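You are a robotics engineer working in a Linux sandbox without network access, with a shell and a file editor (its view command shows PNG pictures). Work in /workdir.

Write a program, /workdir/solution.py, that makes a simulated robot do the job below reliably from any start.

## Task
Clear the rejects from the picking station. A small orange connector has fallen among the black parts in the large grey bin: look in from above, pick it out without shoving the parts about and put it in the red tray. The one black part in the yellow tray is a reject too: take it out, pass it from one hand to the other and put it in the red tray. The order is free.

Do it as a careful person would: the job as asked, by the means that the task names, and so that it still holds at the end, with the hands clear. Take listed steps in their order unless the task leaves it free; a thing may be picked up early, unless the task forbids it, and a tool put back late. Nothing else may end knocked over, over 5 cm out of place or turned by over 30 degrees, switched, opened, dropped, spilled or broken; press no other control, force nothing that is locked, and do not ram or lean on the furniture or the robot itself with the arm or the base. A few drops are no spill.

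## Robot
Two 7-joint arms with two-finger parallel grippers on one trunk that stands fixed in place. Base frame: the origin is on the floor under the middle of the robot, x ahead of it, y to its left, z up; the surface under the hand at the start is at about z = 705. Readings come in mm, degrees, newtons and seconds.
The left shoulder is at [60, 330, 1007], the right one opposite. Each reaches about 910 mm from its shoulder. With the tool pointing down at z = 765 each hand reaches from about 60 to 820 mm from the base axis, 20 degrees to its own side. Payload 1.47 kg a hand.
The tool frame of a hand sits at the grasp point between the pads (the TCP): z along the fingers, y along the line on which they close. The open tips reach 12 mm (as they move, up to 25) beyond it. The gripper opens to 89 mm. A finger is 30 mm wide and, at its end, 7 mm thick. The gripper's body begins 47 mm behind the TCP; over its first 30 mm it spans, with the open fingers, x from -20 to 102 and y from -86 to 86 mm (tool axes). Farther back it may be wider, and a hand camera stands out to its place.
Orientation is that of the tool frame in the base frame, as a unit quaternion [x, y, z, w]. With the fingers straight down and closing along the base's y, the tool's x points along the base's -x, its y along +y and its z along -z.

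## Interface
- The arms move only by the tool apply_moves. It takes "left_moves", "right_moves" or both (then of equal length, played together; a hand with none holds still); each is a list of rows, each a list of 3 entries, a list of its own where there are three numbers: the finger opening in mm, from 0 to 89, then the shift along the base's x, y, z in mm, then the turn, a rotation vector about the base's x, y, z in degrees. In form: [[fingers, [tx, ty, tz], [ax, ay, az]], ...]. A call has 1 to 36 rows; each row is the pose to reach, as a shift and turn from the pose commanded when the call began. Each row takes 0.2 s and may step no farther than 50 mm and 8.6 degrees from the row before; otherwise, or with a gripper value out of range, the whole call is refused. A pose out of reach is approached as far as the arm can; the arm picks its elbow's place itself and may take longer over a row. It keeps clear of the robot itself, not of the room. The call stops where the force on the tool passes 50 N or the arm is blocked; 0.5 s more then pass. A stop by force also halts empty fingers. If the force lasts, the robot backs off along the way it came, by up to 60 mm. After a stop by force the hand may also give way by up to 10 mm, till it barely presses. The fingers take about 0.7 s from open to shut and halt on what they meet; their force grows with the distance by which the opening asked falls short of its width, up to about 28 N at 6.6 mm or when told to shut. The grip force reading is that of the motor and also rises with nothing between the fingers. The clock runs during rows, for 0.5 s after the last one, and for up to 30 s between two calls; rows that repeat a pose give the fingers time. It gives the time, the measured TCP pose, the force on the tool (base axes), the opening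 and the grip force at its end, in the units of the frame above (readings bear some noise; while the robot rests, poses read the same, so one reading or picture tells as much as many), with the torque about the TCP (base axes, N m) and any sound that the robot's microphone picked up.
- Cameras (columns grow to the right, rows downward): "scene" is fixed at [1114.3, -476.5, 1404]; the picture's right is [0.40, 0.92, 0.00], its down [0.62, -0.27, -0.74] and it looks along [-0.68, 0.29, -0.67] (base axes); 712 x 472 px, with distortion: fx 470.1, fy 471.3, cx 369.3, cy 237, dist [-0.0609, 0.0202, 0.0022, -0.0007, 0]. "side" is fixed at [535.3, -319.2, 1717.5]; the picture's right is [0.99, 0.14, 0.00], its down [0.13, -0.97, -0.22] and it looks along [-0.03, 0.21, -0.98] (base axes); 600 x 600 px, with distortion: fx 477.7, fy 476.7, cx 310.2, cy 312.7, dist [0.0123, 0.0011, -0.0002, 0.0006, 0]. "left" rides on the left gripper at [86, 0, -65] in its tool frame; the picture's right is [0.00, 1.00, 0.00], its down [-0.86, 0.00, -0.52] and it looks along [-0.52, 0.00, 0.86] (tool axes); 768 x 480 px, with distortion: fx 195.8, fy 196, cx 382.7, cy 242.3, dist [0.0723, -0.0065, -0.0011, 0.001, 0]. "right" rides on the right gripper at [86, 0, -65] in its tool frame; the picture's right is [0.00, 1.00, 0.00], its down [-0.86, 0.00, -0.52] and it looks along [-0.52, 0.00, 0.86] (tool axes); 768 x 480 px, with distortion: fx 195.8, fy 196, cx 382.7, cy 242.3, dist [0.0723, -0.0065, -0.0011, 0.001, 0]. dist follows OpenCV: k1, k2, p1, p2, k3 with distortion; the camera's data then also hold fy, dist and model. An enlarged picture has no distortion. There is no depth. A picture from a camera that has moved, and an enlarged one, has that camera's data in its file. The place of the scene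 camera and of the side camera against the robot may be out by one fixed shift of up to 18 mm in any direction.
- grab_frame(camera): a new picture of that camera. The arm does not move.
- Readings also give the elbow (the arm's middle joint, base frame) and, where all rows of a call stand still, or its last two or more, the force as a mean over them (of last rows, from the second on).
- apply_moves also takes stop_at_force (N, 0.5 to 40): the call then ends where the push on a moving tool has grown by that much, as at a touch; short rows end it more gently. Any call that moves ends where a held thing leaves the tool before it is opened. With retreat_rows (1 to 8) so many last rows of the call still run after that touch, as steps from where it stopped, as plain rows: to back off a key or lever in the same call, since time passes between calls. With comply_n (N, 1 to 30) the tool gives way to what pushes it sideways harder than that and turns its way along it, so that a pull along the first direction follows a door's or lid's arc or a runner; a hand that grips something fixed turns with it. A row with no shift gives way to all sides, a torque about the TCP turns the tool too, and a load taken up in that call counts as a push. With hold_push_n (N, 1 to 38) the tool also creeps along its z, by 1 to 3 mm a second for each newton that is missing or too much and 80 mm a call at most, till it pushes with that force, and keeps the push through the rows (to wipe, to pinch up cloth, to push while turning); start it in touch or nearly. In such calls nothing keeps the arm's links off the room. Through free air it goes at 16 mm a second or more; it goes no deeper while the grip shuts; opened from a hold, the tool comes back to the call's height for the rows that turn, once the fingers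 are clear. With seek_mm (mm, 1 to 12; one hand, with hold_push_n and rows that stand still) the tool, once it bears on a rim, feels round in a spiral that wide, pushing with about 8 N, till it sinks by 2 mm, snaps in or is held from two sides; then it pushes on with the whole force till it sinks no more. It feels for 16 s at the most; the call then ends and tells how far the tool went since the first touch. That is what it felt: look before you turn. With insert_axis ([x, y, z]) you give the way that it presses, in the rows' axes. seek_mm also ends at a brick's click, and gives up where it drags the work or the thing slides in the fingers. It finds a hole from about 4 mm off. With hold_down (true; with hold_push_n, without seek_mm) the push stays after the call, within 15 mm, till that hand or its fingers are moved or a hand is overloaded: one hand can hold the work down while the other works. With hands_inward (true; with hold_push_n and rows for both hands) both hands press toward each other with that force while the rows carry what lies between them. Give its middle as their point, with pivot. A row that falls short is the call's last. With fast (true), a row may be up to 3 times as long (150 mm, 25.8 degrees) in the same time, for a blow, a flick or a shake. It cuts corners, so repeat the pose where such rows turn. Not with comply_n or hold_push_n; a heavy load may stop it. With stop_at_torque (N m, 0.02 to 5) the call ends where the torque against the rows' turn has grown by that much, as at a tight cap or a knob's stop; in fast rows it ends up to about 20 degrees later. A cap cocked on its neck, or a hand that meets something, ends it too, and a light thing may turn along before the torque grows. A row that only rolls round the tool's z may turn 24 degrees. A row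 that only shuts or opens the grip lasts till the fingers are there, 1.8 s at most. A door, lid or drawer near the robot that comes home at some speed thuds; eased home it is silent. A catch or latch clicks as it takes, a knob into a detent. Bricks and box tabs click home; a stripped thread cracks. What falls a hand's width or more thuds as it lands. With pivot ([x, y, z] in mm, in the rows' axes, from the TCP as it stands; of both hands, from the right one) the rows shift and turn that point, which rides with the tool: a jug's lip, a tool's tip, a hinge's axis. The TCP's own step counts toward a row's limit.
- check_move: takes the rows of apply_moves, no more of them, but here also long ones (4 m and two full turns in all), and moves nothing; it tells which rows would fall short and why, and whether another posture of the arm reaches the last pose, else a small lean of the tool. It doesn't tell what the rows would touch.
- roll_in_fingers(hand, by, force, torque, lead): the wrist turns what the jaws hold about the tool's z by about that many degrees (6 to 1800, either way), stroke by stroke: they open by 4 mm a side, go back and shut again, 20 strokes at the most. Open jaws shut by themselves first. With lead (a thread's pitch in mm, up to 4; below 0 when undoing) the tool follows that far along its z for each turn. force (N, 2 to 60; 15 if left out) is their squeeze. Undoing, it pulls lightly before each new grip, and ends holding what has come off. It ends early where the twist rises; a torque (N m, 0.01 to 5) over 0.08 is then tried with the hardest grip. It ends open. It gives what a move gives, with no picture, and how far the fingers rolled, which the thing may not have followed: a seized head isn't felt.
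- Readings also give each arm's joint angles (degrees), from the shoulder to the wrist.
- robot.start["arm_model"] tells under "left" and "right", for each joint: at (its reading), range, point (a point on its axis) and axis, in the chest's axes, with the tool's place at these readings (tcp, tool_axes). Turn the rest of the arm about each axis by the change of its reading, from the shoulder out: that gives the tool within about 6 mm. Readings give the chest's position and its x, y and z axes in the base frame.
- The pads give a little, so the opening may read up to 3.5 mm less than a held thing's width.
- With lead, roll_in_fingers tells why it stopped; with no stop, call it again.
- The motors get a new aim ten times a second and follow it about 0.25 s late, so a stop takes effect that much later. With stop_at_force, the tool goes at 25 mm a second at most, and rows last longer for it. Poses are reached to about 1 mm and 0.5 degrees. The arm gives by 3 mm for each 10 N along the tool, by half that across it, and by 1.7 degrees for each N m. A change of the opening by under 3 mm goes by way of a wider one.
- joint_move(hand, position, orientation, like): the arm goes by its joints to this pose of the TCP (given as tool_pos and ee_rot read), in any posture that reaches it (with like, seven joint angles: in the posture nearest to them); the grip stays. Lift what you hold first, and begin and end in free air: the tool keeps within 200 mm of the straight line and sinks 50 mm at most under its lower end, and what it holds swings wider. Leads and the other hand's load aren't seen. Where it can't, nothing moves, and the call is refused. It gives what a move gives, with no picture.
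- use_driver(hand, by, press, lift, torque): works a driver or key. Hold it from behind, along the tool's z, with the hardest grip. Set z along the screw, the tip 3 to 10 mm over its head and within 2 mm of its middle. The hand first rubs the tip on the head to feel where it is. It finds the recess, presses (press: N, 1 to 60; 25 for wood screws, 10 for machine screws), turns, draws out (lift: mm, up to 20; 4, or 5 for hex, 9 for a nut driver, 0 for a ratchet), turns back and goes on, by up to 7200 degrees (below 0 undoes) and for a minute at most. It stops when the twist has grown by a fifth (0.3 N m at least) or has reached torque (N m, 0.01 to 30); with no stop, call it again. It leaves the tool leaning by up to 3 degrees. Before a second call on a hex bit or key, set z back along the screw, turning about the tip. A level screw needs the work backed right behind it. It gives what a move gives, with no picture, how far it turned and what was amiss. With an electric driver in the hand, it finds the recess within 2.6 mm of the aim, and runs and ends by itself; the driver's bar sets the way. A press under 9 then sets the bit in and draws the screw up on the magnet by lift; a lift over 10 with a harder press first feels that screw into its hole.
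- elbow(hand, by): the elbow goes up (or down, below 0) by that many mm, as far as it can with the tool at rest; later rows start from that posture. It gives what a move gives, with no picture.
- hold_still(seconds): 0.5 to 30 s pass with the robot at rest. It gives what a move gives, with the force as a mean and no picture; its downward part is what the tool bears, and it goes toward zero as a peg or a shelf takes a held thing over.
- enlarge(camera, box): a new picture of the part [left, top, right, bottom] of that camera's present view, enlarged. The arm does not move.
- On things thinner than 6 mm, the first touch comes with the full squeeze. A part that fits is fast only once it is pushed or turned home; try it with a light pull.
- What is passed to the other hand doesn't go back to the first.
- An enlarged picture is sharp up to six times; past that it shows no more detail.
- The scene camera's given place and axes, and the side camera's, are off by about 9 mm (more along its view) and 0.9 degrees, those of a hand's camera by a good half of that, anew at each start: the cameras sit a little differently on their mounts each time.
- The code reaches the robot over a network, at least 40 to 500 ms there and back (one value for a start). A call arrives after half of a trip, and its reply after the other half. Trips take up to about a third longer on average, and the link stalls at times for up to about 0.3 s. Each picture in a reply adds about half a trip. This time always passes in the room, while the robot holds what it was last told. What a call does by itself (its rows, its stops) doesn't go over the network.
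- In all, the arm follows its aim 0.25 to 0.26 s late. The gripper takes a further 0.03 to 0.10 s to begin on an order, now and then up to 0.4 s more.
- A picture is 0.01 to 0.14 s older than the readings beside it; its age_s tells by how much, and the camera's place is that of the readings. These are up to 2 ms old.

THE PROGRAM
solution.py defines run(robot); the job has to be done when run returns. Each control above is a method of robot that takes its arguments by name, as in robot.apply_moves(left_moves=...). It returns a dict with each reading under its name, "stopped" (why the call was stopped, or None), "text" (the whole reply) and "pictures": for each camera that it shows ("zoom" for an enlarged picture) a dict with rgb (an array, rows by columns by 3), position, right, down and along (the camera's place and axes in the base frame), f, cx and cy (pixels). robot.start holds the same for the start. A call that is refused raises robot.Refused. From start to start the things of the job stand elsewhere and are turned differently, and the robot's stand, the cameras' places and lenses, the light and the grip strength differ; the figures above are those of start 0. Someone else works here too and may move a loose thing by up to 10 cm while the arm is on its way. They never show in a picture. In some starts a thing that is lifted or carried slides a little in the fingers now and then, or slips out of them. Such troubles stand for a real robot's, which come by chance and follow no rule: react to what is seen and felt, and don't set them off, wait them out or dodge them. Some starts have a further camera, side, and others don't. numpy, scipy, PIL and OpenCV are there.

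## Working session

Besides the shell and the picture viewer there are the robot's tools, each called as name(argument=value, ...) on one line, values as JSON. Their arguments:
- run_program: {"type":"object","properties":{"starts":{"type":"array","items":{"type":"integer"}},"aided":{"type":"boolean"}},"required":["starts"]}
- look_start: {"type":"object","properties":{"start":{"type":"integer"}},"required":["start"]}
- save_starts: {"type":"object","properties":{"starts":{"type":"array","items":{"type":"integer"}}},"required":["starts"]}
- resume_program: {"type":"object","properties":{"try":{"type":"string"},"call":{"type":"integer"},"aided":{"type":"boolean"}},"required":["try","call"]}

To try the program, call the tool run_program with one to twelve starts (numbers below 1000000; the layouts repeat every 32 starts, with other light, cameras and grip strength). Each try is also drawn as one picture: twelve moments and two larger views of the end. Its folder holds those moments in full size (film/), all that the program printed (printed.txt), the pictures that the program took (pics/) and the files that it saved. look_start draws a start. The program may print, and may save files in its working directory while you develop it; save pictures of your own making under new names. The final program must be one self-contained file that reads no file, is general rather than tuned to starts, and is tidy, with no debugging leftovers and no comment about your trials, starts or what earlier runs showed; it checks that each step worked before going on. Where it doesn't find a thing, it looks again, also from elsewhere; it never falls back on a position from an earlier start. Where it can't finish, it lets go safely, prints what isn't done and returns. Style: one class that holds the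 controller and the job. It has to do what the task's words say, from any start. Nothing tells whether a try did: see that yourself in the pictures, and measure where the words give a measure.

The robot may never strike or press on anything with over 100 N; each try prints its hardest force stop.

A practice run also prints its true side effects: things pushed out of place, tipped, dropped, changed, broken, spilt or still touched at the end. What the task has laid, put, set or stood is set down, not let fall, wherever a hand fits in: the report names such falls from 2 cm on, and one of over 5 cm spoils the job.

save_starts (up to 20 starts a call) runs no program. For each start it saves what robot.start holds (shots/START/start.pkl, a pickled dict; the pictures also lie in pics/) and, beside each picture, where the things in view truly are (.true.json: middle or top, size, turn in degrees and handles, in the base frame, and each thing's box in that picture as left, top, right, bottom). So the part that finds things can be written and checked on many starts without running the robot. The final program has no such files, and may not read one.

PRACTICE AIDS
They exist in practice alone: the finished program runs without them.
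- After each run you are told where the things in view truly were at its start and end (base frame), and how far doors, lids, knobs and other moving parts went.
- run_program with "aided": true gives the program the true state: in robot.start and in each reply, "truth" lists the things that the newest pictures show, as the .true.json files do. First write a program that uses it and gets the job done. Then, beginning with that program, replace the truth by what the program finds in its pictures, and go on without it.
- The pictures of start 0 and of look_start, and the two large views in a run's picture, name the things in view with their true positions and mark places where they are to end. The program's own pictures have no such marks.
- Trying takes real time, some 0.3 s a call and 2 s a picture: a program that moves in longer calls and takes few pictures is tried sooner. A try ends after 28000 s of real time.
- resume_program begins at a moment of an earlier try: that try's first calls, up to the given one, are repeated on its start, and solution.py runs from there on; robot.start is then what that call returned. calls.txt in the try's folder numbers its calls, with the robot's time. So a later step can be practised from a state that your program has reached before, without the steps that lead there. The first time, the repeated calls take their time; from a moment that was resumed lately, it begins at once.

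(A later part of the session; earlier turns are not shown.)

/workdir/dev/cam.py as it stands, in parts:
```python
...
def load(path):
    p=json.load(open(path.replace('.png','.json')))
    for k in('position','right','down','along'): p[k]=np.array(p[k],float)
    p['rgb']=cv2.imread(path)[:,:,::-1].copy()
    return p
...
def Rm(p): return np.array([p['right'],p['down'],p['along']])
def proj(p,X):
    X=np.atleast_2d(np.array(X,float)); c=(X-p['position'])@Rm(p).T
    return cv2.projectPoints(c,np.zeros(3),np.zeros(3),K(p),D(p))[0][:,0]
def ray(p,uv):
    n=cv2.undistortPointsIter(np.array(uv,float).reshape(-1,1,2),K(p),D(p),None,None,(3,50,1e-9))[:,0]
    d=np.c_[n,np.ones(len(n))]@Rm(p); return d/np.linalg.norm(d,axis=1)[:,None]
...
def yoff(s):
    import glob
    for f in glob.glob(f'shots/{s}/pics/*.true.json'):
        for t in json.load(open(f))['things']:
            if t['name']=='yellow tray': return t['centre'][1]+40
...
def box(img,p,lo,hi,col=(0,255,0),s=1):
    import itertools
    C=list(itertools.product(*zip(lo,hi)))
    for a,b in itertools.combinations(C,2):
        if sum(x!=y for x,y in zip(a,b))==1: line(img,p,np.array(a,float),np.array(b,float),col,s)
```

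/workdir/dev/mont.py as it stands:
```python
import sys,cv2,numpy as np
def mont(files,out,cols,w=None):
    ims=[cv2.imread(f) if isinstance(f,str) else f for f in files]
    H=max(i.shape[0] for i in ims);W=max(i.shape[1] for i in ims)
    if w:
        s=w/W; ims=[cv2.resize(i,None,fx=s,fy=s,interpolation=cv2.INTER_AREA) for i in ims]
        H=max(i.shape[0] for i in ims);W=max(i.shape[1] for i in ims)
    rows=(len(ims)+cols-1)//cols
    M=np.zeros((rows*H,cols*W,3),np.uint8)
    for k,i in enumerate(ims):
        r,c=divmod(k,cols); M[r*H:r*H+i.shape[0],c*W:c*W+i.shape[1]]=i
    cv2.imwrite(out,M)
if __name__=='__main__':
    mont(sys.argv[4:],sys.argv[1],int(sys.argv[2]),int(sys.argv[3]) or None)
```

View /workdir/dev/m1.png

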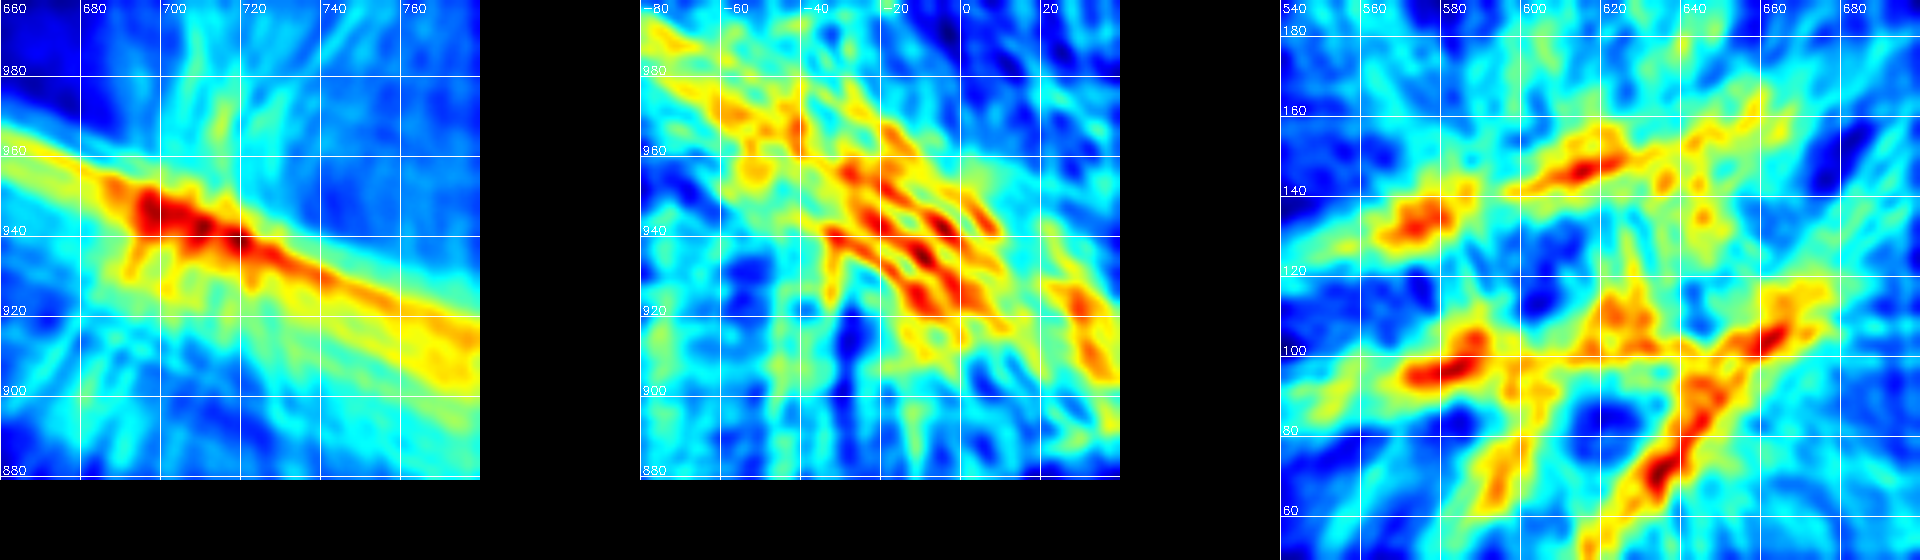

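```bash
cd /workdir; cat > dev/kin.py <<'E'
import pickle,numpy as np
from scipy.spatial.transform import Rotation as Ro
from scipy.optimize import least_squares
class Arm:
    def __init__(s,m,chest=(0,0,1007)):
        s.at=np.array(m['at']);s.rng=np.array(m['range']);s.p=np.array(m['point'])+chest;s.a=np.array(m['axis']);s.a/=np.linalg.norm(s.a,axis=1)[:,None]
        s.tcp=np.array(m['tcp'])+chest;s.R=np.array(m['tool_axes']).T
    def fk(s,q):
        R=np.eye(3);t=np.zeros(3);P=[];A=[]
        Rs=Ro.from_rotvec(s.a*np.radians(np.array(q)-s.at)[:,None]).as_matrix()
        for i in range(7):
            P.append(R@s.p[i]+t);A.append(R@s.a[i])
            t=t+R@(s.p[i]-Rs[i]@s.p[i]);R=R@Rs[i]
        return R@s.tcp+t,R@s.R,np.array(P),np.array(A)
    def ik(s,p,R,q0,w=.02):
        def f(q):
            a,B,_,_=s.fk(q);return np.r_[a-p,300*Ro.from_matrix(B@R.T).as_rotvec(),w*(q-q0)]
        r=least_squares(f,np.clip(q0,s.rng[:,0]+1.1,s.rng[:,1]-1.1),bounds=(s.rng[:,0]+1,s.rng[:,1]-1));return r.x,np.linalg.norm(r.fun[:6])
def frame(z,x):
    z=np.array(z,float);z/=np.linalg.norm(z);x=np.array(x,float);x=x-z*(x@z);x/=np.linalg.norm(x);return np.c_[x,np.cross(z,x),z]
E
cat > dev/t3.py <<'E'
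import sys; sys.path.insert(0,'dev')
from kin import *
np.set_printoptions(precision=0,suppress=True,linewidth=150)
d=pickle.load(open('shots/0/start.pkl','rb'))
A=Arm(d['arm_model']['right']);B=Arm(d['arm_model']['left'])
for y in(-195,-245,-345):
  for gx in (840,852):
    for t in (15,18,21,24,27,30):
        az=np.radians(12);tt=np.radians(t)
        R=frame([np.sin(tt)*np.cos(az),np.sin(tt)*np.sin(az),-np.cos(tt)],[np.cos(az),np.sin(az),0])
        q,e=A.ik([gx,y,818],R,np.array([0,50,0,130,0,60,0.]))
        P=A.fk(q)[2]
        if e<8: print(y,gx,t,q,round(e,1),P[3],P[4],P[6])
print('handover')
for x,y,z in[(350,-100,900),(400,-100,900),(400,-50,950),(420,-100,850)]:
    for cam in([0,0,1],[1,0,0],[-1,0,0]):
        q,e=B.ik([x,y,z],frame([0,-1,0],cam),np.array([20,10,0,60,60,60,-60.]));print('L',x,y,z,cam,q,round(e,1),B.fk(q)[2][3],B.fk(q)[2][4])
        q,e=A.ik([x,y,z],frame([0,1,0],cam),np.array([0,10,0,60,-60,60,60.]));print('R',x,y,z,cam,q,round(e,1),A.fk(q)[2][3],A.fk(q)[2][4])
E
python3 dev/t3.py
cat > dev/t4.py <<'E'
import sys; sys.path.insert(0,'dev')
from cam import *
from mont import mont
ims=[]
for s,c in [(0,'left'),(0,'right'),(4,'left'),(7,'right'),(12,'left'),(17,'right')]:
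    p=load(f'shots/{s}/pics/000_{c}.png'); print(p['f'],p['cx'],p['cy'],p['dist'])
    im=(255*(p['rgb'][250:480,130:640,::-1]/255.)**.6).astype(np.uint8); ims.append(im)
mont(ims,'dev/m1.png',3)
E
python3 dev/t4.py
```

```text
-195 840 15 [10. 77.  1. 23. -0. 64. -2.] 5.0 [ 353. -280. 1021.] [ 699. -221. 1035.] [ 797. -204.  962.]
-195 840 18 [ 9. 70.  2. 38. -1. 54. -2.] 0.1 [ 349. -283. 1059.] [ 694. -223. 1029.] [ 795. -205.  960.]
-195 840 21 [ 9. 65.  2. 49. -2. 46. -2.] 0.0 [ 344. -285. 1086.] [ 684. -226. 1021.] [ 787. -206.  958.]
-195 840 24 [ 8. 61.  3. 56. -2. 39. -2.] 0.0 [ 339. -287. 1102.] [ 673. -228. 1013.] [ 780. -208.  955.]
-195 840 27 [ 8. 59.  3. 62. -2. 32. -2.] 0.0 [ 335. -289. 1113.] [ 664. -230. 1003.] [ 773. -209.  951.]
-195 840 30 [ 8. 57.  3. 67. -2. 26. -2.] 0.0 [ 332. -291. 1121.] [ 654. -232.  994.] [ 767. -211.  948.]
-195 852 18 [ 9. 78.  1. 23.  0. 60. -3.] 5.3 [ 353. -281. 1017.] [ 700. -224. 1028.] [ 801. -206.  960.]
-195 852 21 [ 9. 71.  2. 37. -1. 51. -2.] 0.1 [ 351. -283. 1052.] [ 695. -225. 1021.] [ 799. -206.  958.]
-195 852 24 [ 8. 66.  2. 48. -1. 42. -2.] 0.0 [ 345. -286. 1079.] [ 685. -227. 1013.] [ 792. -208.  955.]
-195 852 27 [ 8. 63.  3. 55. -2. 35. -2.] 0.0 [ 341. -288. 1094.] [ 676. -230. 1003.] [ 785. -209.  951.]
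-195 852 30 [ 8. 61.  3. 60. -2. 29. -2.] 0.0 [ 338. -290. 1105.] [ 666. -232.  994.] [ 779. -211.  948.]
-245 840 15 [ 5. 74.  2. 28. -0. 62. -6.] 0.2 [ 355. -301. 1036.] [ 704. -265. 1037.] [ 802. -253.  963.]
-245 840 18 [ 5. 66.  3. 45. -1. 51. -6.] 0.0 [ 348. -305. 1079.] [ 693. -268. 1029.] [ 795. -255.  960.]
-245 840 21 [ 4. 62.  4. 54. -1. 44. -6.] 0.0 [ 342. -307. 1099.] [ 683. -270. 1021.] [ 787. -256.  958.]
-245 840 24 [ 3. 59.  4. 60. -1. 37. -7.] 0.0 [ 338. -310. 1112.] [ 673. -272. 1013.] [ 780. -258.  955.]
-245 840 27 [ 3. 57.  5. 65. -1. 31. -7.] 0.0 [ 334. -312. 1121.] [ 663. -274. 1004.] [ 773. -259.  951.]
-245 840 30 [ 2. 56.  5. 70. -1. 25. -7.] 0.0 [ 331. -315. 1128.] [ 653. -275.  994.] [ 767. -261.  948.]
-245 852 18 [ 5. 76.  2. 27. -0. 60. -7.] 0.3 [ 356. -302. 1028.] [ 705. -267. 1029.] [ 806. -255.  960.]
-245 852 21 [ 4. 67.  3. 44. -1. 48. -7.] 0.0 [ 349. -305. 1073.] [ 695. -269. 1021.] [ 799. -256.  958.]
-245 852 24 [ 4. 63.  4. 53. -1. 40. -7.] 0.0 [ 344. -308. 1092.] [ 684. -271. 1013.] [ 792. -258.  955.]
-245 852 27 [ 3. 61.  5. 59. -1. 34. -7.] 0.0 [ 341. -311. 1105.] [ 675. -273. 1004.] [ 785. -259.  951.]
-245 852 30 [ 2. 59.  5. 64. -1. 28. -7.] 0.0 [ 337. -314. 1113.] [ 665. -275.  994.] [ 779. -261.  948.]
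-345 840 15 [ -3.  71.   4.  35.   0.  60. -15.] 0.1 [ 353. -343. 1055.] [ 704. -354. 1037.] [ 802. -353.  963.]
-345 840 18 [ -4.  64.   5.  48.   1.  51. -15.] 0.0 [ 346. -347. 1086.] [ 693. -356. 1030.] [ 795. -355.  960.]
-345 840 21 [ -5.  61.   6.  55.   1.  44. -16.] 0.0 [ 341. -350. 1103.] [ 682. -358. 1022.] [ 787. -356.  958.]
-345 840 24 [ -6.  59.   7.  61.   1.  37. -16.] 0.0 [ 336. -354. 1115.] [ 672. -359. 1014.] [ 780. -358.  955.]
-345 840 27 [ -7.  57.   8.  66.   1.  31. -17.] 0.0 [ 332. -358. 1124.] [ 662. -360. 1005.] [ 773. -359.  951.]
-345 840 30 [ -9.  56.  10.  70.   1.  26. -18.] 0.0 [ 329. -363. 1130.] [ 653. -361.  996.] [ 767. -361.  948.]
-345 852 15 [ -3.  77.   4.  23.   0.  64. -14.] 6.8 [ 357. -341. 1020.] [ 708. -354. 1035.] [ 807. -353.  962.]
-345 852 18 [ -3.  72.   4.  34.   1.  57. -15.] 0.1 [ 354. -344. 1048.] [ 705. -356. 1030.] [ 807. -355.  960.]
-345 852 21 [ -5.  66.   5.  47.   1.  47. -16.] 0.0 [ 348. -348. 1080.] [ 694. -358. 1022.] [ 799. -356.  958.]
-345 852 24 [ -6.  62.   6.  54.   1.  40. -16.] 0.0 [ 343. -352. 1097.] [ 684. -359. 1014.] [ 792. -358.  955.]
-345 852 27 [ -7.  60.   8.  60.   1.  34. -17.] 0.0 [ 339. -356. 1108.] [ 674. -360. 1005.] [ 785. -359.  951.]
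-345 852 30 [ -8.  58.   9.  65.   1.  28. -18.] 0.0 [ 335. -360. 1116.] [ 665. -361.  996.] [ 779. -361.  948.]
handover
L 350 -100 900 [0, 0, 1] [  27.   18.    7.  143.  122.   78. -165.] 0.0 [ 181.  261. 1270.] [330. 147. 973.]
R 350 -100 900 [0, 0, 1] [ -47.   58.   37.  139. -113.  -58.    2.] 0.0 [ 269. -506. 1126.] [ 353. -347.  824.]
L 350 -100 900 [1, 0, 0] [ 22.  18.  13. 143. 121.  76. -75.] 0.0 [ 186.  268. 1270.] [331. 147. 974.]
R 350 -100 900 [1, 0, 0] [-10.  11.   7. 154.  86.  90. -75.] 0.0 [ 167. -343. 1284.] [ 330. -347.  973.]
L 350 -100 900 [-1, 0, 0] [ 135. -101. -111.  147.  -31.  -16. -172.] 0.0 [297. 495. 933.] [275. 147. 890.]
R 350 -100 900 [-1, 0, 0] [ 107.  -93. -112.  131. -174.  -32.  -27.] 0.0 [ 192. -594.  971.] [ 418. -347.  866.]
L 400 -100 900 [0, 0, 1] [  24.   23.    6.  135.  117.   77. -161.] 0.0 [ 205.  259. 1257.] [375. 147. 972.]
R 400 -100 900 [0, 0, 1] [ -39.   58.   35.  128. -111.  -63.   10.] 0.0 [ 289. -479. 1126.] [ 413. -347.  825.]
L 400 -100 900 [1, 0, 0] [ 18.  23.  12. 135. 116.  75. -72.] 0.0 [ 210.  269. 1257.] [376. 147. 972.]
R 400 -100 900 [1, 0, 0] [-15.  17.  12. 145.  86.  88. -71.] 0.0 [ 193. -355. 1272.] [ 376. -347.  972.]
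L 400 -100 900 [-1, 0, 0] [ -45.  104.   70.  138.  -43.   -6. -160.] 0.0 [292. 493. 918.] [328. 147. 875.]
R 400 -100 900 [-1, 0, 0] [ 114.  -93. -110.  120. -171.  -37.  -26.] 0.0 [ 224. -576.  973.] [ 468. -347.  867.]
L 400 -50 950 [0, 0, 1] [  20.   11.    3.  141.  111.   79. -154.] 0.0 [ 158.  290. 1285.] [ 367.  197. 1018.]
R 400 -50 950 [0, 0, 1] [ -36.   50.   40.  132. -101.  -61.   10.] 0.0 [ 284. -448. 1164.] [ 414. -297.  875.]
L 400 -50 950 [1, 0, 0] [ 18.  11.   6. 141. 111.  78. -64.] 0.0 [ 159.  292. 1285.] [ 367.  197. 1019.]
R 400 -50 950 [1, 0, 0] [ -2.   7.   8. 147.  95.  86. -64.] 0.0 [ 148. -325. 1291.] [ 367. -297. 1018.]
L 400 -50 950 [-1, 0, 0] [ 124.  -97. -102.  148.  -19.   -2. -174.] 0.0 [264. 542. 962.] [324. 197. 942.]
R 400 -50 950 [-1, 0, 0] [ 120.  -90. -103.  123. -166.  -29.  -24.] 0.0 [ 249. -559.  996.] [ 470. -297.  919.]
L 420 -100 850 [0, 0, 1] [  22.   33.    7.  128.  115.   78. -165.] 0.0 [ 248.  248. 1223.] [400. 147. 923.]
R 420 -100 850 [0, 0, 1] [ -35.   67.   31.  118. -114.  -63.    9.] 0.0 [ 310. -474. 1079.] [ 432. -347.  775.]
L 420 -100 850 [1, 0, 0] [ 15.  34.  14. 128. 114.  75. -76.] 0.0 [ 256.  264. 1221.] [402. 147. 924.]
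R 420 -100 850 [1, 0, 0] [-91. 111.  63. 143. -36.  34.   3.] 0.0 [ 100. -597.  881.] [ 344. -347.  846.]
L 420 -100 850 [-1, 0, 0] [ -47.  112.   69.  133.  -36.   -0. -174.] 0.0 [278. 489. 881.] [344. 147. 842.]
R 420 -100 850 [-1, 0, 0] [  80.  101.  -65.  145. -166.  158.  167.] 0.0 [156. -59. 931.] [ 346. -347.  867.]
195.8 382.7 242.3 [0.0723, -0.0065, -0.0011, 0.001, 0]
195.8 382.7 242.3 [0.0723, -0.0065, -0.0011, 0.001, 0]
195.8 382.7 242.3 [0.0723, -0.0065, -0.0011, 0.001, 0]
195.8 382.7 242.3 [0.0723, -0.0065, -0.0011, 0.001, 0]
195.8 382.7 242.3 [0.0723, -0.0065, -0.0011, 0.001, 0]
195.8 382.7 242.3 [0.0723, -0.0065, -0.0011, 0.001, 0]
```

View /workdir/dev/m1.png

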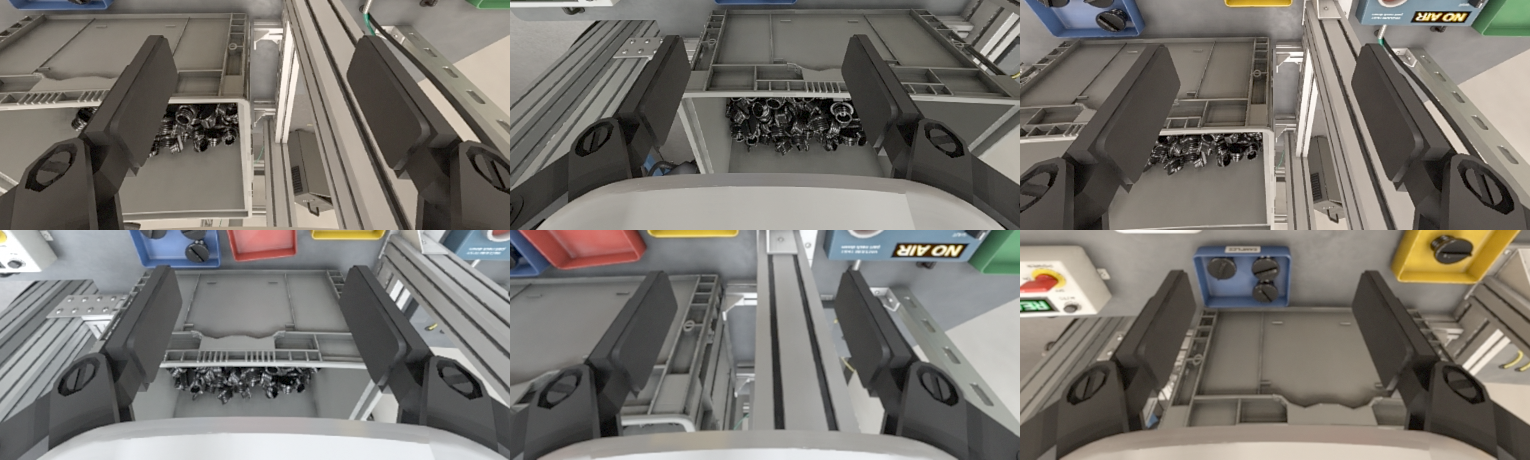

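```bash
cd /workdir; cat > dev/t5.py <<'E'
import sys,itertools; sys.path.insert(0,'dev')
from cam import *
from kin import *
from mont import mont
np.set_printoptions(precision=2,suppress=True,linewidth=150)
A=np.linspace(0,2*np.pi,24,endpoint=False);U=np.c_[np.cos(A),np.sin(A)]
obs=[]
for s in range(22):
    for c in('scene','side'):
        p=load(f'shots/{s}/pics/000_{c}.png');X=np.array([852,-247+yoff(s),817.])
        u,v=proj(p,X)[0]
        h=cv2.cvtColor(p['rgb'],cv2.COLOR_RGB2HSV)
        m=((h[...,0]<20)&(h[...,1]>100)&(h[...,2]>90)).astype(np.uint8)
        n,l,st,ce=cv2.connectedComponentsWithStats(m)
        k=[i for i in range(1,n) if st[i,4]>100 and np.hypot(*(ce[i]-[u,v]))<25]
        if not k: print('none',s,c);continue
        ys,xs=np.nonzero(l==k[0]); px=h[l==k[0]]
        if s<6:print(s,c,np.percentile(px,[5,50,95],axis=0).T.tolist())
        d=ray(p,np.c_[xs,ys]); d=d@Rm(p).T; n=d[:,:2]/d[:,2:]
        S=(n@U.T).max(0)+.3/p['f']; obs.append((p,yoff(s),S))
def model(L,W,r):
    S=np.array([v for v in itertools.product((-1,0,1),repeat=3) if any(v)],float);S/=np.linalg.norm(S,axis=1)[:,None]
    C=np.array(list(itertools.product((-1,1),repeat=3)))*[L/2-r,W/2-r,W/2-r]
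    return (C[:,None]+r*S).reshape(-1,3)
def res(x):
    M=model(*x[6:9])@Ro.from_euler('ZYX',x[3:6],degrees=True).as_matrix().T+x[:3];out=[]
    for p,dy,S in obs:
        c=(M+[0,dy,0]-p['position'])@Rm(p).T;r=((c[:,:2]/c[:,2:])@U.T).max(0)-S
        t=np.linalg.lstsq(U,r,rcond=None)[0]; out+=[(r-.95*U@t)*p['f']]
    return np.concatenate(out)
for roll in(0,30,60):
    r=least_squares(res,[852,-247,817,12,0,roll,60,30,3],loss='soft_l1',f_scale=.5);print(r.x,r.cost)
R=Ro.from_euler('ZYX',r.x[3:6],degrees=True).as_matrix();print(R)
ims=[]
for f,h in(('006','right'),('007','right')):
    p=load(f'runs/003_start5/pics/{f}_zoom.png');im=p['rgb'][:,:,::-1].copy();T=np.array([404.8,-362.3,1076.0])
    def B(lo,hi,col): 
        a=T+np.array(lo)*[-1,1,-1];b=T+np.array(hi)*[-1,1,-1];box(im,p,np.minimum(a,b),np.maximum(a,b),col)
    B([-15,44.5,-30],[15,52,12],(0,255,0));B([-15,-52,-30],[15,-44.5,12],(0,255,0));B([-70,-20,-125],[-35,20,-80],(0,255,255));B([70,-20,-85],[102,20,-55],(255,0,0));B([-20,-86,-77],[20,86,-47],(255,0,255))
    ims.append(im)
mont(ims,'dev/m1.png',2)
E
python3 dev/t5.py
```

```text
0 scene [[6.0, 6.0, 7.0], [164.0, 184.0, 229.0], [108.0, 230.0, 242.0]]
0 side [[6.0, 6.0, 6.0], [181.0, 187.0, 220.19999999999993], [101.8, 199.0, 207.0]]
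1 scene [[6.0, 6.0, 6.0], [159.0, 176.0, 229.0], [105.0, 215.0, 227.54999999999995]]
1 side [[6.0, 6.0, 7.0], [164.0, 185.0, 239.0], [99.0, 199.0, 216.0]]
2 scene [[5.0, 7.0, 8.0], [169.0, 195.0, 228.0], [114.0, 249.5, 255.0]]
2 side [[6.0, 6.0, 7.0], [172.0, 188.0, 204.0], [119.7, 238.0, 244.0]]
3 scene [[5.0, 5.0, 6.0], [161.0, 174.0, 221.0], [105.0, 202.0, 212.0]]
3 side [[5.0, 5.0, 6.0], [144.0, 166.0, 231.25], [97.0, 205.0, 226.0]]
4 scene [[5.0, 6.0, 6.0], [176.4, 191.0, 231.60000000000002], [101.80000000000001, 215.0, 227.0]]
4 side [[5.0, 7.0, 7.0], [170.0, 186.0, 225.0], [119.0, 244.0, 252.0]]
5 scene [[4.0, 5.0, 6.0], [152.0, 165.0, 223.0], [103.85, 225.0, 238.0]]
5 side [[5.0, 6.0, 7.0], [155.8, 170.0, 211.0], [122.80000000000001, 252.0, 255.0]]
[ 851.25 -248.09  829.59   15.48   -6.38   33.08   60.4    29.34    7.9 ] 230.2175522668128
[ 851.25 -248.09  829.58   15.48   -6.38   33.08   60.4    29.34    7.9 ] 230.21754378404222
[ 851.25 -248.1   829.62   15.48   -6.37   33.08   60.4    29.33    7.9 ] 230.21761652496457
[[ 0.96 -0.28  0.06]
 [ 0.27  0.79 -0.55]
 [ 0.11  0.54  0.83]]
```

View /workdir/dev/m1.png

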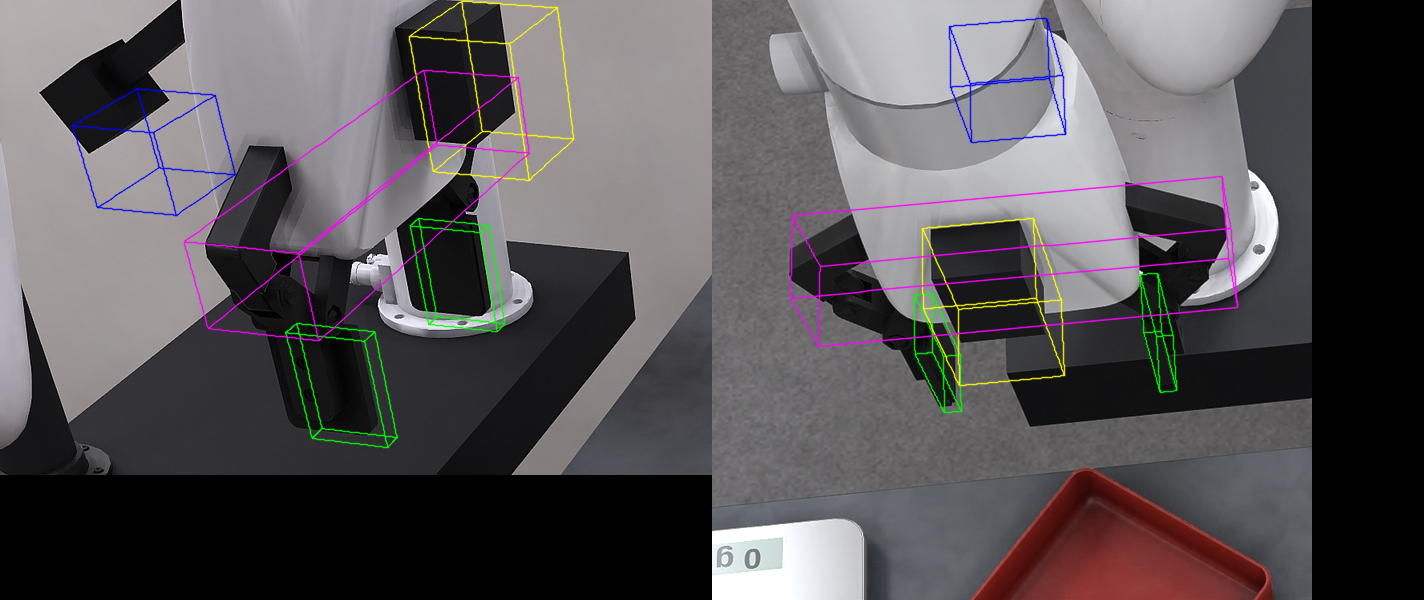

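```bash
cd /workdir; cat > solution.py <<'E'
import numpy as np, pickle
from scipy.spatial.transform import Rotation as Ro
def frame(z,x):
    z=np.array(z,float);z/=np.linalg.norm(z);x=np.array(x,float);x=x-z*(x@z);x/=np.linalg.norm(x);return np.c_[x,np.cross(z,x),z]
def down(yaw,tilt=0,az=0):
    a=np.radians(az)
    return Ro.from_rotvec(np.radians(tilt)*np.array([np.sin(a),-np.cos(a),0])).as_matrix()@frame([0,0,-1],[np.cos(np.radians(yaw)),np.sin(np.radians(yaw)),0])
class J:
    def __init__(s,robot):
        s.r=robot;s.st=dict(robot.start);s.log=[]
    def upd(s,r):
        s.st.update({k:v for k,v in r.items() if k!='pictures'});return r
    def pose(s,h): return np.array(s.st[h+'_tool_pos']),Ro.from_quat(s.st[h+'_ee_rot']).as_matrix()
    def move(s,h,p,R=None,g=89,step=40,**kw):
        p0,R0=s.pose(h);R=R0 if R is None else R
        d=np.array(p)-p0;w=Ro.from_matrix(R@R0.T).as_rotvec(degrees=True)
        n=int(max(1,np.ceil(np.linalg.norm(d)/step),np.ceil(np.linalg.norm(w)/8)))
        rows=[[g,(d*k/n).tolist(),(w*k/n).tolist()] for k in range(1,n+1)]
        c=s.r.check_move(**{h+'_moves':rows})
        r=s.upd(s.r.apply_moves(**{h+'_moves':rows},**kw))
        print(h,np.round(p),'->',r[h+'_tool_pos'],r[h+'_joint angles'],r['stopped'],r[h+'_ft_force'],r[h+'_grip_width'],r['time'],'|',c['text'])
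        return r
    def pic(s,c,tag,box=None):
        r=s.r.enlarge(camera=c,box=box) if box else s.r.grab_frame(camera=c)
        p=list(r['pictures'].values())[0]
        s.log.append(dict(tag=tag,cam=c,pic=p,L=s.pose('left'),R=s.pose('right'),truth=r.get('truth'),st={k:v for k,v in s.st.items() if k!='truth'}))
        return p
    def zoom(s,c,tag,X,p,h=50):
        d=np.array(X)-p['position'];z=d@p['along'];u,v=p['cx']+p['f']*(d@p['right'])/z,p['cy']+p['f']*(d@p['down'])/z
        return s.pic(c,tag,[int(u-1.6*h),int(v-h),int(u+1.6*h),int(v+h)])
def run(robot):
    j=J(robot);T=robot.start['truth'];T=T['things'] if isinstance(T,dict) else T
    th={t['name']:t for t in T};C=np.array(th['orange connector']['centre']);P=np.array(th['cracked plastic part']['centre'])
    j.move('left',[380,P[1]+60,1000]);j.pic('left','l0')
    j.move('right',[450,-380,1040]);j.pic('right','r0')
    j.move('right',[450,-380,1040],down(270));j.pic('right','r90')
    j.move('right',[450,-380,1040],down(0));j.pic('right','r180')
    j.move('right',[560,-380,1040],down(0,30,0));j.pic('right','rt')
    for i,(dx,dy,z) in enumerate([(-80,-130,1020),(-80,0,1020),(-80,110,1020),(-70,0,960)]):
        j.move('right',[C[0]+dx,C[1]+dy,z],down(0,30,0));p=j.pic('right',f'bin{i}');j.zoom('right',f'binz{i}',C,p)
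    j.pic('scene','s');j.pic('side','s2')
    j.move('right',[C[0]-80,C[1],1030],down(0,30,0));j.move('right',[450,-380,1040],down(0))
    j.move('left',[400,P[1]+20,950],down(270));j.pic('left','l90')
    j.move('left',[420,P[1],920],down(180,20,0));j.pic('left','lt')
    j.move('left',[P[0],P[1],880],down(180));j.pic('left','l1')
    j.move('left',[P[0],P[1],800],down(180));p=j.pic('left','l2');j.zoom('left','l2z',P,p)
    j.move('left',[P[0],P[1],800],down(180),g=60);j.upd(robot.hold_still(seconds=1));p=j.pic('left','l60')
    j.move('left',[P[0],P[1],800],down(180),g=30);j.upd(robot.hold_still(seconds=1));p=j.pic('left','l30')
    pickle.dump(j.log,open('log.pkl','wb'))
E
```

```text
(no output)
```

run_program(starts=[4,17], aided=true)

```text
start 4: the program ran to its end; ended at 30 s after 58 calls; force stops 0; side effects: none; picture: runs/004_start4/film.png
truly, at the start (base frame, mm): orange connector middle [864.0, -195.0, 817.0], turned 49.0 degrees; red tray middle [402.0, -254.0, 722.0], turned 174.0 degrees; cracked plastic part middle [500.0, 10.0, 729.0], turned -90.0 degrees; yellow tray middle [500.0, 10.0, 722.0], turned -90.0 degrees; black plastic part middle [552.0, -348.0, 729.0], turned -70.0 degrees; black plastic part middle [550.0, -440.0, 729.0], turned -20.0 degrees; black plastic part middle [626.0, -350.0, 729.0], turned 30.0 degrees; blue tray middle [590.0, -395.0, 722.0], turned -90.0 degrees
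truly, at the end (base frame, mm): orange connector middle [864.0, -195.0, 817.0], turned 49.0 degrees; red tray middle [402.0, -254.0, 722.0], turned 174.0 degrees; cracked plastic part middle [500.0, 10.0, 729.0], turned -90.0 degrees; yellow tray middle [500.0, 10.0, 722.0], turned -90.0 degrees; black plastic part middle [767.0, -7.0, 765.0], turned -100.0 degrees; black plastic part middle [751.0, -127.0, 766.0], turned 17.0 degrees; black plastic part middle [775.0, -42.0, 731.0], turned 18.0 degrees; black plastic part middle [750.0, -166.0, 742.0], turned -165.0 degrees; black plastic part middle [808.0, -76.0, 753.0], turned -42.0 degrees; black plastic part middle [552.0, -348.0, 729.0], turned -70.0 degrees; black plastic part middle [550.0, -440.0, 729.0], turned -20.0 degrees; black plastic part middle [795.0, -121.0, 731.0], turned -160.0 degrees; black plastic part middle [847.0, -14.0, 738.0], turned -113.0 degrees; black plastic part middle [805.0, -162.0, 752.0], turned 164.0 degrees; black plastic part middle [773.0, -202.0, 731.0], turned 112.0 degrees; black plastic part middle [792.0, -190.0, 784.0], turned -30.0 degrees
truly, parts that move: yellow test button slides from 0 (shut) to 4 (open) mm: -0 at the start, -0 to -0 on the way, -0 at the end; parts scale tare button slides from 0 (shut) to 2 (open) mm: -0 at the start, -0 to -0 on the way, -0 at the end
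 8, 9, 10, 11, 12, 13, 14, 15, 16 (row 1: joint 7 at its end (1 is at the shoulder); short by 24.0 mm and 8.0 degrees; another posture of the arm reaches the last pose)
right [ 784.  -85. 1020.] -> [450.3, -379.9, 1040.2] [134.0, -106.1, -25.7, 111.8, -81.6, 155.0, -175.5] None [-0.1, 1.5, -0.5] 88.9 10.6 | right hand would fall short: row 1, 2, 3, 4, 5, 6, 7, 8, 9, 10, 11, 12, 13, 14, 15, 16 (row 1: joint 7 at its end (1 is at the shoulder); short by 28.0 mm and 8.0 degrees; another posture of the arm reaches the last pose)
right [ 794. -195.  960.] -> [450.3, -379.9, 1040.2] [134.0, -106.1, -25.7, 111.8, -81.6, 155.0, -175.5] None [-0.1, -0.9, -0.8] 88.9 11.8 | right hand would fall short: row 1, 2, 3, 4, 5, 6, 7, 8, 9, 10, 11, 12, 13, 14, 15, 16 (row 1: joint 7 at its end (1 is at the shoulder); short by 25.0 mm and 8.0 degrees; another posture of the arm reaches the last pose)
right [ 784. -195. 1030.] -> [450.3, -379.9, 1040.2] [134.0, -106.1, -25.7, 111.8, -81.6, 155.0, -175.5] None [-0.1, -0.3, -0.6] 88.9 13.2 | right hand would fall short: row 1, 2, 3, 4, 5, 6, 7, 8, 9, 10, 11, 12, 13, 14, 15, 16 (row 1: joint 7 at its end (1 is at the shoulder); short by 24.0 mm and 8.0 degrees; another posture of the arm reaches the last pose)
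right [ 450 -380 1040] -> [450.3, -379.9, 1040.2] [134.0, -106.1, -25.7, 111.8, -81.6, 155.0, -175.5] None [0.2, -0.4, -0.5] 88.9 14.1 | right hand would fall short: row 1, 2, 3, 4, 5, 6, 7, 8, 9, 10, 11, 12, 13, 14, 15, 16 (row 1: joint 7 at its end (1 is at the shoulder); short by 0.0 mm and 8.0 degrees; another posture of the arm reaches the last pose)
left [400.  30. 950.] -> [401.4, 30.1, 950.2] [27.4, -1.7, 13.8, 121.7, 0.4, 60.2, -49.0] None [-0.8, 0.4, 0.0] 88.7 17.2 | every row is in reach
left [420.  10. 920.] -> [419.0, 9.6, 919.8] [30.0, -3.0, 15.9, 133.2, -22.2, 37.4, -118.0] None [-1.0, -0.1, 0.3] 88.7 20.4 | every row is in reach
left [500.  10. 880.] -> [499.5, 9.5, 880.2] [24.1, 20.1, 13.3, 106.3, -5.5, 54.8, -140.3] None [0.2, -0.4, 1.3] 88.7 22.1 | every row is in reach
left [500.  10. 800.] -> [501.6, 10.2, 800.3] [24.5, 27.4, 12.4, 110.2, -8.5, 43.2, -137.8] None [-0.3, 0.2, -0.6] 88.7 23.5 | every row is in reach
left [500.  10. 800.] -> [499.9, 10.5, 800.0] [24.4, 27.1, 12.5, 110.6, -8.6, 43.0, -138.1] None [0.1, 0.1, 0.1] 60.1 25.1 | every row is in reach
left [500.  10. 800.] -> [500.0, 10.0, 799.7] [24.0, 27.3, 12.9, 110.5, -8.0, 43.0, -138.7] None [0.4, 0.0, 0.0] 29.8 28.3 | every row is in reach

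start 17: the program ran to its end; ended at 48 s after 58 calls; force stops 0; side effects: none; picture: runs/004_start17/film.png
truly, at the start (base frame, mm): orange connector middle [864.0, -344.0, 817.0], turned 49.0 degrees; red tray middle [352.0, -408.0, 722.0], turned -16.0 degrees; cracked plastic part middle [500.0, -140.0, 729.0], turned -90.0 degrees; yellow tray middle [500.0, -140.0, 722.0], turned -90.0 degrees; black plastic part middle [552.0, -498.0, 729.0], turned -70.0 degrees; parts scale middle [360.0, -701.0, 714.0], turned -90.0 degrees; black plastic part middle [550.0, -590.0, 729.0], turned -20.0 degrees; yellow test button middle [535.0, 235.0, 752.0], slid to -0.0 (shut 0.0, open 4.0); blue tray middle [590.0, -545.0, 722.0], turned -90.0 degrees; parts scale tare button middle [274.0, -756.0, 724.0], slid to -0.0 (shut 0.0, open 2.0); black plastic part middle [767.0, -157.0, 765.0], turned -100.0 degrees; black plastic part middle [626.0, -500.0, 729.0], turned 30.0 degrees; tester air valve middle [538.0, 320.0, 758.0], turned to 0.0 degrees (shut 0.0, open 90.0); black plastic part middle [775.0, -192.0, 731.0], turned 18.0 degrees; black plastic part middle [751.0, -277.0, 766.0], turned 17.0 degrees; black plastic part middle [808.0, -226.0, 753.0], turned -42.0 degrees
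truly, at the end (base frame, mm): orange connector middle [864.0, -344.0, 817.0], turned 49.0 degrees; red tray middle [352.0, -408.0, 722.0], turned -16.0 degrees; cracked plastic part middle [533.0, -163.0, 729.0], turned -91.0 degrees; yellow tray middle [500.0, -140.0, 722.0], turned -90.0 degrees; black plastic part middle [767.0, -157.0, 765.0], turned -100.0 degrees; black plastic part middle [751.0, -277.0, 766.0], turned 17.0 degrees; black plastic part middle [775.0, -192.0, 731.0], turned 18.0 degrees; black plastic part middle [750.0, -316.0, 742.0], turned -165.0 degrees; black plastic part middle [808.0, -226.0, 753.0], turned -42.0 degrees; black plastic part middle [795.0, -270.0, 731.0], turned -160.0 degrees; black plastic part middle [552.0, -498.0, 729.0], turned -70.0 degrees; black plastic part middle [847.0, -163.0, 738.0], turned -113.0 degrees; black plastic part middle [773.0, -352.0, 731.0], turned 112.0 degrees; black plastic part middle [805.0, -312.0, 752.0], turned 164.0 degrees; black plastic part middle [793.0, -340.0, 784.0], turned -30.0 degrees; black plastic part middle [770.0, -377.0, 783.0], turned 126.0 degrees
truly, parts that move: yellow test button slides from 0 (shut) to 4 (open) mm: -0 at the start, -0 to -0 on the way, -0 at the end; parts scale tare button slides from 0 (shut) to 2 (open) mm: -0 at the start, -0 to -0 on the way, -0 at the end; tester air valve turns from 0 (shut) to 90 (open) degrees: 0 at the start, 0 to 0 on the way, 0 at the end
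one [-1.0, 0.1, 0.0] 88.8 2.4 | every row is in reach
right [ 450 -380 1040] -> [451.2, -381.2, 1039.3] [-54.4, -22.2, 39.7, 121.4, 14.3, 76.4, 159.7] None [-0.6, 0.4, 0.4] 89.0 4.6 | every row is in reach
right [ 450 -380 1040] -> [449.0, -378.3, 1040.5] [-37.2, -19.1, 25.9, 122.0, 8.5, 75.3, 75.3] None [-0.1, -0.4, -0.7] 89.0 8.2 | every row is in reach
right [ 450 -380 1040] -> [449.8, -380.9, 1040.0] [-25.5, -17.3, 15.9, 121.8, 4.4, 75.0, -11.4] None [0.4, 0.0, -0.3] 89.0 11.7 | every row is in reach
right [ 560 -380 1040] -> [560.0, -381.0, 1041.3] [-22.2, -15.7, 14.7, 131.8, 13.2, 34.2, -15.9] None [-0.3, 0.1, -0.3] 89.0 13.7 | every row is in reach
right [ 784. -474. 1020.] -> [782.7, -472.4, 1020.2] [-20.8, 32.3, 11.5, 76.0, 0.2, 42.7, -12.7] None [-0.1, -0.8, -0.6] 89.0 17.0 | every row is in reach
right [ 784. -344. 1020.] -> [784.5, -343.9, 1019.9] [-10.2, 29.2, 11.7, 81.1, -7.5, 40.3, 2.7] None [-0.1, -0.1, -0.3] 89.0 19.9 | every row is in reach
right [ 784. -234. 1020.] -> [785.1, -231.3, 1021.0] [1.6, 30.9, 9.5, 77.7, -13.4, 42.5, 15.8] None [-0.3, 0.4, -0.4] 89.0 22.1 | every row is in reach
right [ 794. -344.  960.] -> [793.7, -345.3, 958.4] [-9.7, 33.8, 10.7, 83.9, -8.3, 33.0, 3.7] None [-0.5, 1.3, 0.8] 89.0 24.3 | every row is in reach
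right [ 784. -344. 1030.] -> [783.2, -346.0, 1028.6] [-9.6, 28.9, 10.9, 79.7, -7.5, 42.4, 3.1] None [-0.2, -0.5, -1.2] 89.0 26.7 | every row is in reach
right [ 450 -380 1040] -> [448.1, -380.7, 1039.7] [-19.4, -17.6, 10.2, 122.7, 3.6, 74.3, -10.7] None [-0.5, 1.4, -0.1] 89.0 29.4 | every row is in reach
left [ 400. -120.  950.] -> [399.9, -118.4, 948.2] [38.1, 19.2, 17.2, 96.3, -6.2, 65.3, -33.3] None [-0.7, 0.5, -0.3] 88.8 33.5 | every row is in reach
left [ 420. -140.  920.] -> [420.7, -140.1, 919.9] [35.6, 20.5, 25.0, 103.9, -33.8, 51.4, -101.4] None [0.4, -0.3, 0.6] 88.8 37.0 | every row is in reach
left [ 500. -140.  880.] -> [500.2, -138.8, 880.6] [28.2, 41.6, 27.1, 76.2, -18.9, 66.5, -123.0] None [0.1, 0.4, -0.2] 88.8 38.9 | every row is in reach
left [ 500. -140.  800.] -> [499.0, -141.6, 799.3] [30.6, 47.2, 23.2, 79.7, -20.2, 57.2, -121.8] None [-0.1, 0.3, 0.0] 88.8 40.6 | every row is in reach
left [ 500. -140.  800.] -> [499.9, -139.6, 799.4] [30.3, 47.0, 23.3, 80.1, -20.2, 57.0, -121.9] None [0.2, 0.6, 1.2] 60.0 42.8 | every row is in reach
left [ 500. -140.  800.] -> [499.9, -140.4, 800.4] [30.3, 47.0, 23.4, 79.8, -20.3, 57.2, -122.3] None [-0.3, -0.6, -0.7] 29.9 46.3 | every row is in reach
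```

```bash
cd /workdir; head -6 runs/004_start4/printed.txt | cut -c1-330; python3 -c "
import pickle
for s in range(22):
    d=pickle.load(open(f'shots/{s}/start.pkl','rb')); print(s,d['left_joint angles'],d['right_joint angles'],d['right_elbow'])
L=pickle.load(open('runs/004_start17/log.pkl','rb'))
for e in L:
    T=e['truth']; T=T['things'] if isinstance(T,dict) else T
    print(e['tag'],e['st']['time'],[t['centre'] for t in T if t['name'].startswith('crack')])
"; ls runs/004_start17/pics/*.png | xargs -n1 basename | tr '\n' ' '
```

```text
left [ 380.   70. 1000.] -> [379.4, 70.3, 1000.4] [31.8, -12.3, 6.7, 124.4, 1.6, 67.8, -142.2] None [-1.2, -0.6, 0.3] 88.7 1.1 | every row is in reach
right [ 450 -380 1040] -> [449.9, -379.3, 1039.2] [74.0, -44.7, -58.7, 119.4, -36.8, 88.2, -154.0] None [0.4, 0.0, 0.0] 88.9 2.7 | every row is in reach
right [ 450 -380 1040] -> [450.4, -379.9, 1040.0] [134.0, -106.2, -25.6, 111.8, -81.7, 155.0, -175.6] None [-0.5, -0.5, -0.2] 88.9 5.3 | right hand would fall short: row 8, 9, 10, 11, 12 (row 8: joint 7 at its end (1 is at the shoulder); short by 0.0 mm and 4.0 degrees; another posture of the arm reaches the last pose)
right [ 450 -380 1040] -> [450.3, -379.9, 1040.2] [134.0, -106.1, -25.7, 111.8, -81.6, 155.0, -175.5] None [-0.5, -1.0, 0.6] 88.9 6.3 | right hand would fall short: row 1, 2, 3, 4, 5, 6, 7, 8, 9, 10, 11, 12, 13, 14, 15, 16 (row 1: joint 7 at its end (1 is at the shoulder); short by 0.0 mm and 8.0 degrees; another posture of the 
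right [ 560 -380 1040] -> [450.3, -379.9, 1040.2] [134.0, -106.1, -25.7, 111.8, -81.6, 155.0, -175.5] None [-1.1, 0.0, 0.3] 88.9 7.3 | right hand would fall short: row 1, 2, 3, 4, 5, 6, 7, 8, 9, 10, 11, 12, 13, 14, 15, 16 (row 1: joint 7 at its end (1 is at the shoulder); short by 7.0 mm and 8.0 degrees; another posture of the a
right [ 784. -325. 1020.] -> [450.3, -379.9, 1040.2] [134.0, -106.1, -25.7, 111.8, -81.6, 155.0, -175.5] None [-0.5, -0.1, 0.5] 88.9 8.3 | right hand would fall short: row 1, 2, 3, 4, 5, 6, 7, 8, 9, 10, 11, 12, 13, 14, 15, 16 (row 1: joint 7 at its end (1 is at the shoulder); short by 21.0 mm and 8.0 degrees; another posture of 
0 [24.8, 7.9, 15.4, 90.4, -2.1, 82.0, -139.7] [-60.4, -12.4, 43.0, 110.0, 8.6, 79.2, 160.4] [77.0, -287.3, 1301.1]
1 [27.7, -4.3, 3.0, 108.5, 0.2, 75.8, -149.4] [60.8, -33.3, -46.1, 120.8, -23.4, 84.2, -157.7] [30.2, -461.8, 1273.4]
2 [32.7, -9.3, 7.2, 111.1, 1.2, 78.2, -140.5] [-63.0, -41.4, 40.5, 127.2, 25.4, 87.0, 148.2] [14.8, -169.2, 1255.3]
3 [32.9, -10.2, 6.4, 112.0, 1.2, 78.1, -141.0] [-63.9, -37.9, 43.1, 121.3, 25.0, 88.4, 151.8] [26.7, -180.7, 1262.2]
4 [32.7, -7.8, 8.1, 108.4, 1.1, 79.3, -139.5] [73.4, -45.2, -40.7, 125.0, -27.7, 92.0, -138.8] [40.9, -514.7, 1241.3]
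5 [25.2, 5.5, 13.0, 96.6, -1.3, 78.0, -141.6] [-65.5, -39.2, 42.1, 122.3, 25.1, 88.9, 149.0] [27.0, -176.5, 1260.1]
6 [39.9, -12.4, -1.2, 115.0, -0.3, 77.4, -141.2] [75.3, -41.0, -42.1, 122.9, -26.2, 89.8, -138.9] [53.6, -494.9, 1253.5]
7 [23.7, 3.3, 11.9, 109.8, -0.7, 67.0, -144.2] [73.6, -42.7, -42.2, 126.6, -27.1, 88.0, -139.0] [45.5, -503.0, 1248.5]
8 [36.9, -11.1, 2.3, 114.2, 0.5, 76.7, -141.0] [-71.6, -16.1, 52.2, 125.2, 13.9, 65.5, 153.6] [82.8, -267.0, 1298.0]
9 [40.5, -6.0, 1.8, 105.7, 0.2, 80.3, -137.7] [-64.8, -39.2, 48.9, 124.7, 28.6, 84.3, 153.8] [26.5, -169.0, 1255.3]
10 [26.5, 4.8, 11.0, 95.7, -1.0, 79.5, -142.3] [-75.3, -22.7, 47.8, 125.1, 17.6, 71.5, 144.4] [76.2, -243.4, 1291.7]
11 [5.8, 6.7, 23.6, 97.4, -2.8, 76.5, -150.2] [-69.2, -23.7, 45.2, 125.3, 17.4, 72.7, 148.2] [67.0, -237.8, 1287.8]
12 [28.0, -0.3, 4.3, 116.3, 0.0, 64.0, -147.7] [-74.5, -17.3, 55.1, 120.3, 15.0, 70.3, 154.3] [86.7, -261.9, 1295.4]
13 [32.7, -8.2, 7.9, 112.5, 1.2, 75.6, -139.8] [66.5, -41.4, -52.9, 129.0, -32.3, 80.6, -152.4] [34.2, -502.4, 1247.0]
14 [24.6, 6.2, 13.6, 103.9, -1.6, 70.1, -141.3] [-68.8, -24.2, 45.2, 123.4, 17.5, 74.9, 149.0] [64.2, -236.7, 1290.1]
15 [22.8, 4.4, 13.1, 111.9, -1.1, 63.8, -143.7] [73.7, -41.7, -41.4, 124.0, -26.1, 89.8, -139.5] [48.4, -498.7, 1252.2]
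16 [24.5, 6.2, 13.6, 104.5, -1.6, 69.5, -141.4] [-55.4, -49.3, 36.7, 146.1, 27.5, 78.3, 144.5] [-26.1, -152.0, 1230.8]
17 [21.2, 20.0, 19.7, 84.7, -6.8, 76.5, -138.6] [-57.0, -33.5, 23.8, 142.4, 13.8, 69.3, 138.2] [10.4, -216.4, 1277.3]
18 [11.5, 14.0, 26.5, 84.7, -6.3, 82.8, -141.9] [-58.0, -31.6, 40.0, 126.1, 20.0, 79.8, 153.8] [25.4, -209.5, 1279.4]
19 [33.6, -12.1, 4.5, 112.8, 1.0, 79.2, -142.2] [73.8, -44.3, -41.0, 124.6, -27.4, 91.5, -138.9] [44.1, -508.2, 1246.5]
20 [21.2, 20.5, 21.1, 90.7, -7.7, 70.3, -136.4] [-79.8, -25.8, 48.8, 122.4, 19.7, 76.0, 141.1] [81.0, -231.9, 1284.7]
21 [29.0, 4.2, 7.8, 103.6, -0.6, 72.3, -143.1] [66.9, -50.2, -48.1, 136.4, -35.2, 83.7, -144.1] [17.7, -531.8, 1220.0]
l0 2.4 [[500.0, -140.0, 729.0]]
r0 4.6 [[500.0, -140.0, 729.0]]
r90 8.2 [[500.0, -140.0, 729.0]]
r180 11.7 [[500.0, -140.0, 729.0]]
rt 13.7 [[500.0, -140.0, 729.0]]
bin0 17.0 [[500.0, -140.0, 729.0]]
binz0 17.0 [[500.0, -140.0, 729.0]]
bin1 19.9 [[500.0, -140.0, 729.0]]
binz1 19.9 [[500.0, -140.0, 729.0]]
bin2 22.1 [[500.0, -140.0, 729.0]]
binz2 22.1 [[500.0, -140.0, 729.0]]
bin3 24.3 [[500.0, -140.0, 729.0]]
binz3 24.3 [[500.0, -140.0, 729.0]]
s 24.3 [[500.0, -140.0, 729.0]]
s2 24.3 [[500.0, -140.0, 729.0]]
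l90 33.5 [[500.0, -140.0, 729.0]]
lt 37.0 [[500.0, -140.0, 729.0]]
l1 38.9 [[500.0, -140.0, 729.0]]
l2 40.6 [[533.0, -163.0, 729.0]]
l2z 40.6 [[533.0, -163.0, 729.0]]
l60 44.4 [[533.0, -163.0, 729.0]]
l30 48.0 [[533.0, -163.0, 729.0]]
000_left.png 000_right.png 000_scene.png 000_side.png 003_left.png 006_right.png 010_right.png 014_right.png 017_right.png 021_right.png 022_zoom.png 025_right.png 026_zoom.png 030_right.png 031_zoom.png 034_right.png 035_zoom.png 036_scene.png 037_side.png 045_left.png 048_left.png 052_left.png 055_left.png 056_zoom.png 061_left.png 065_left.png 
```

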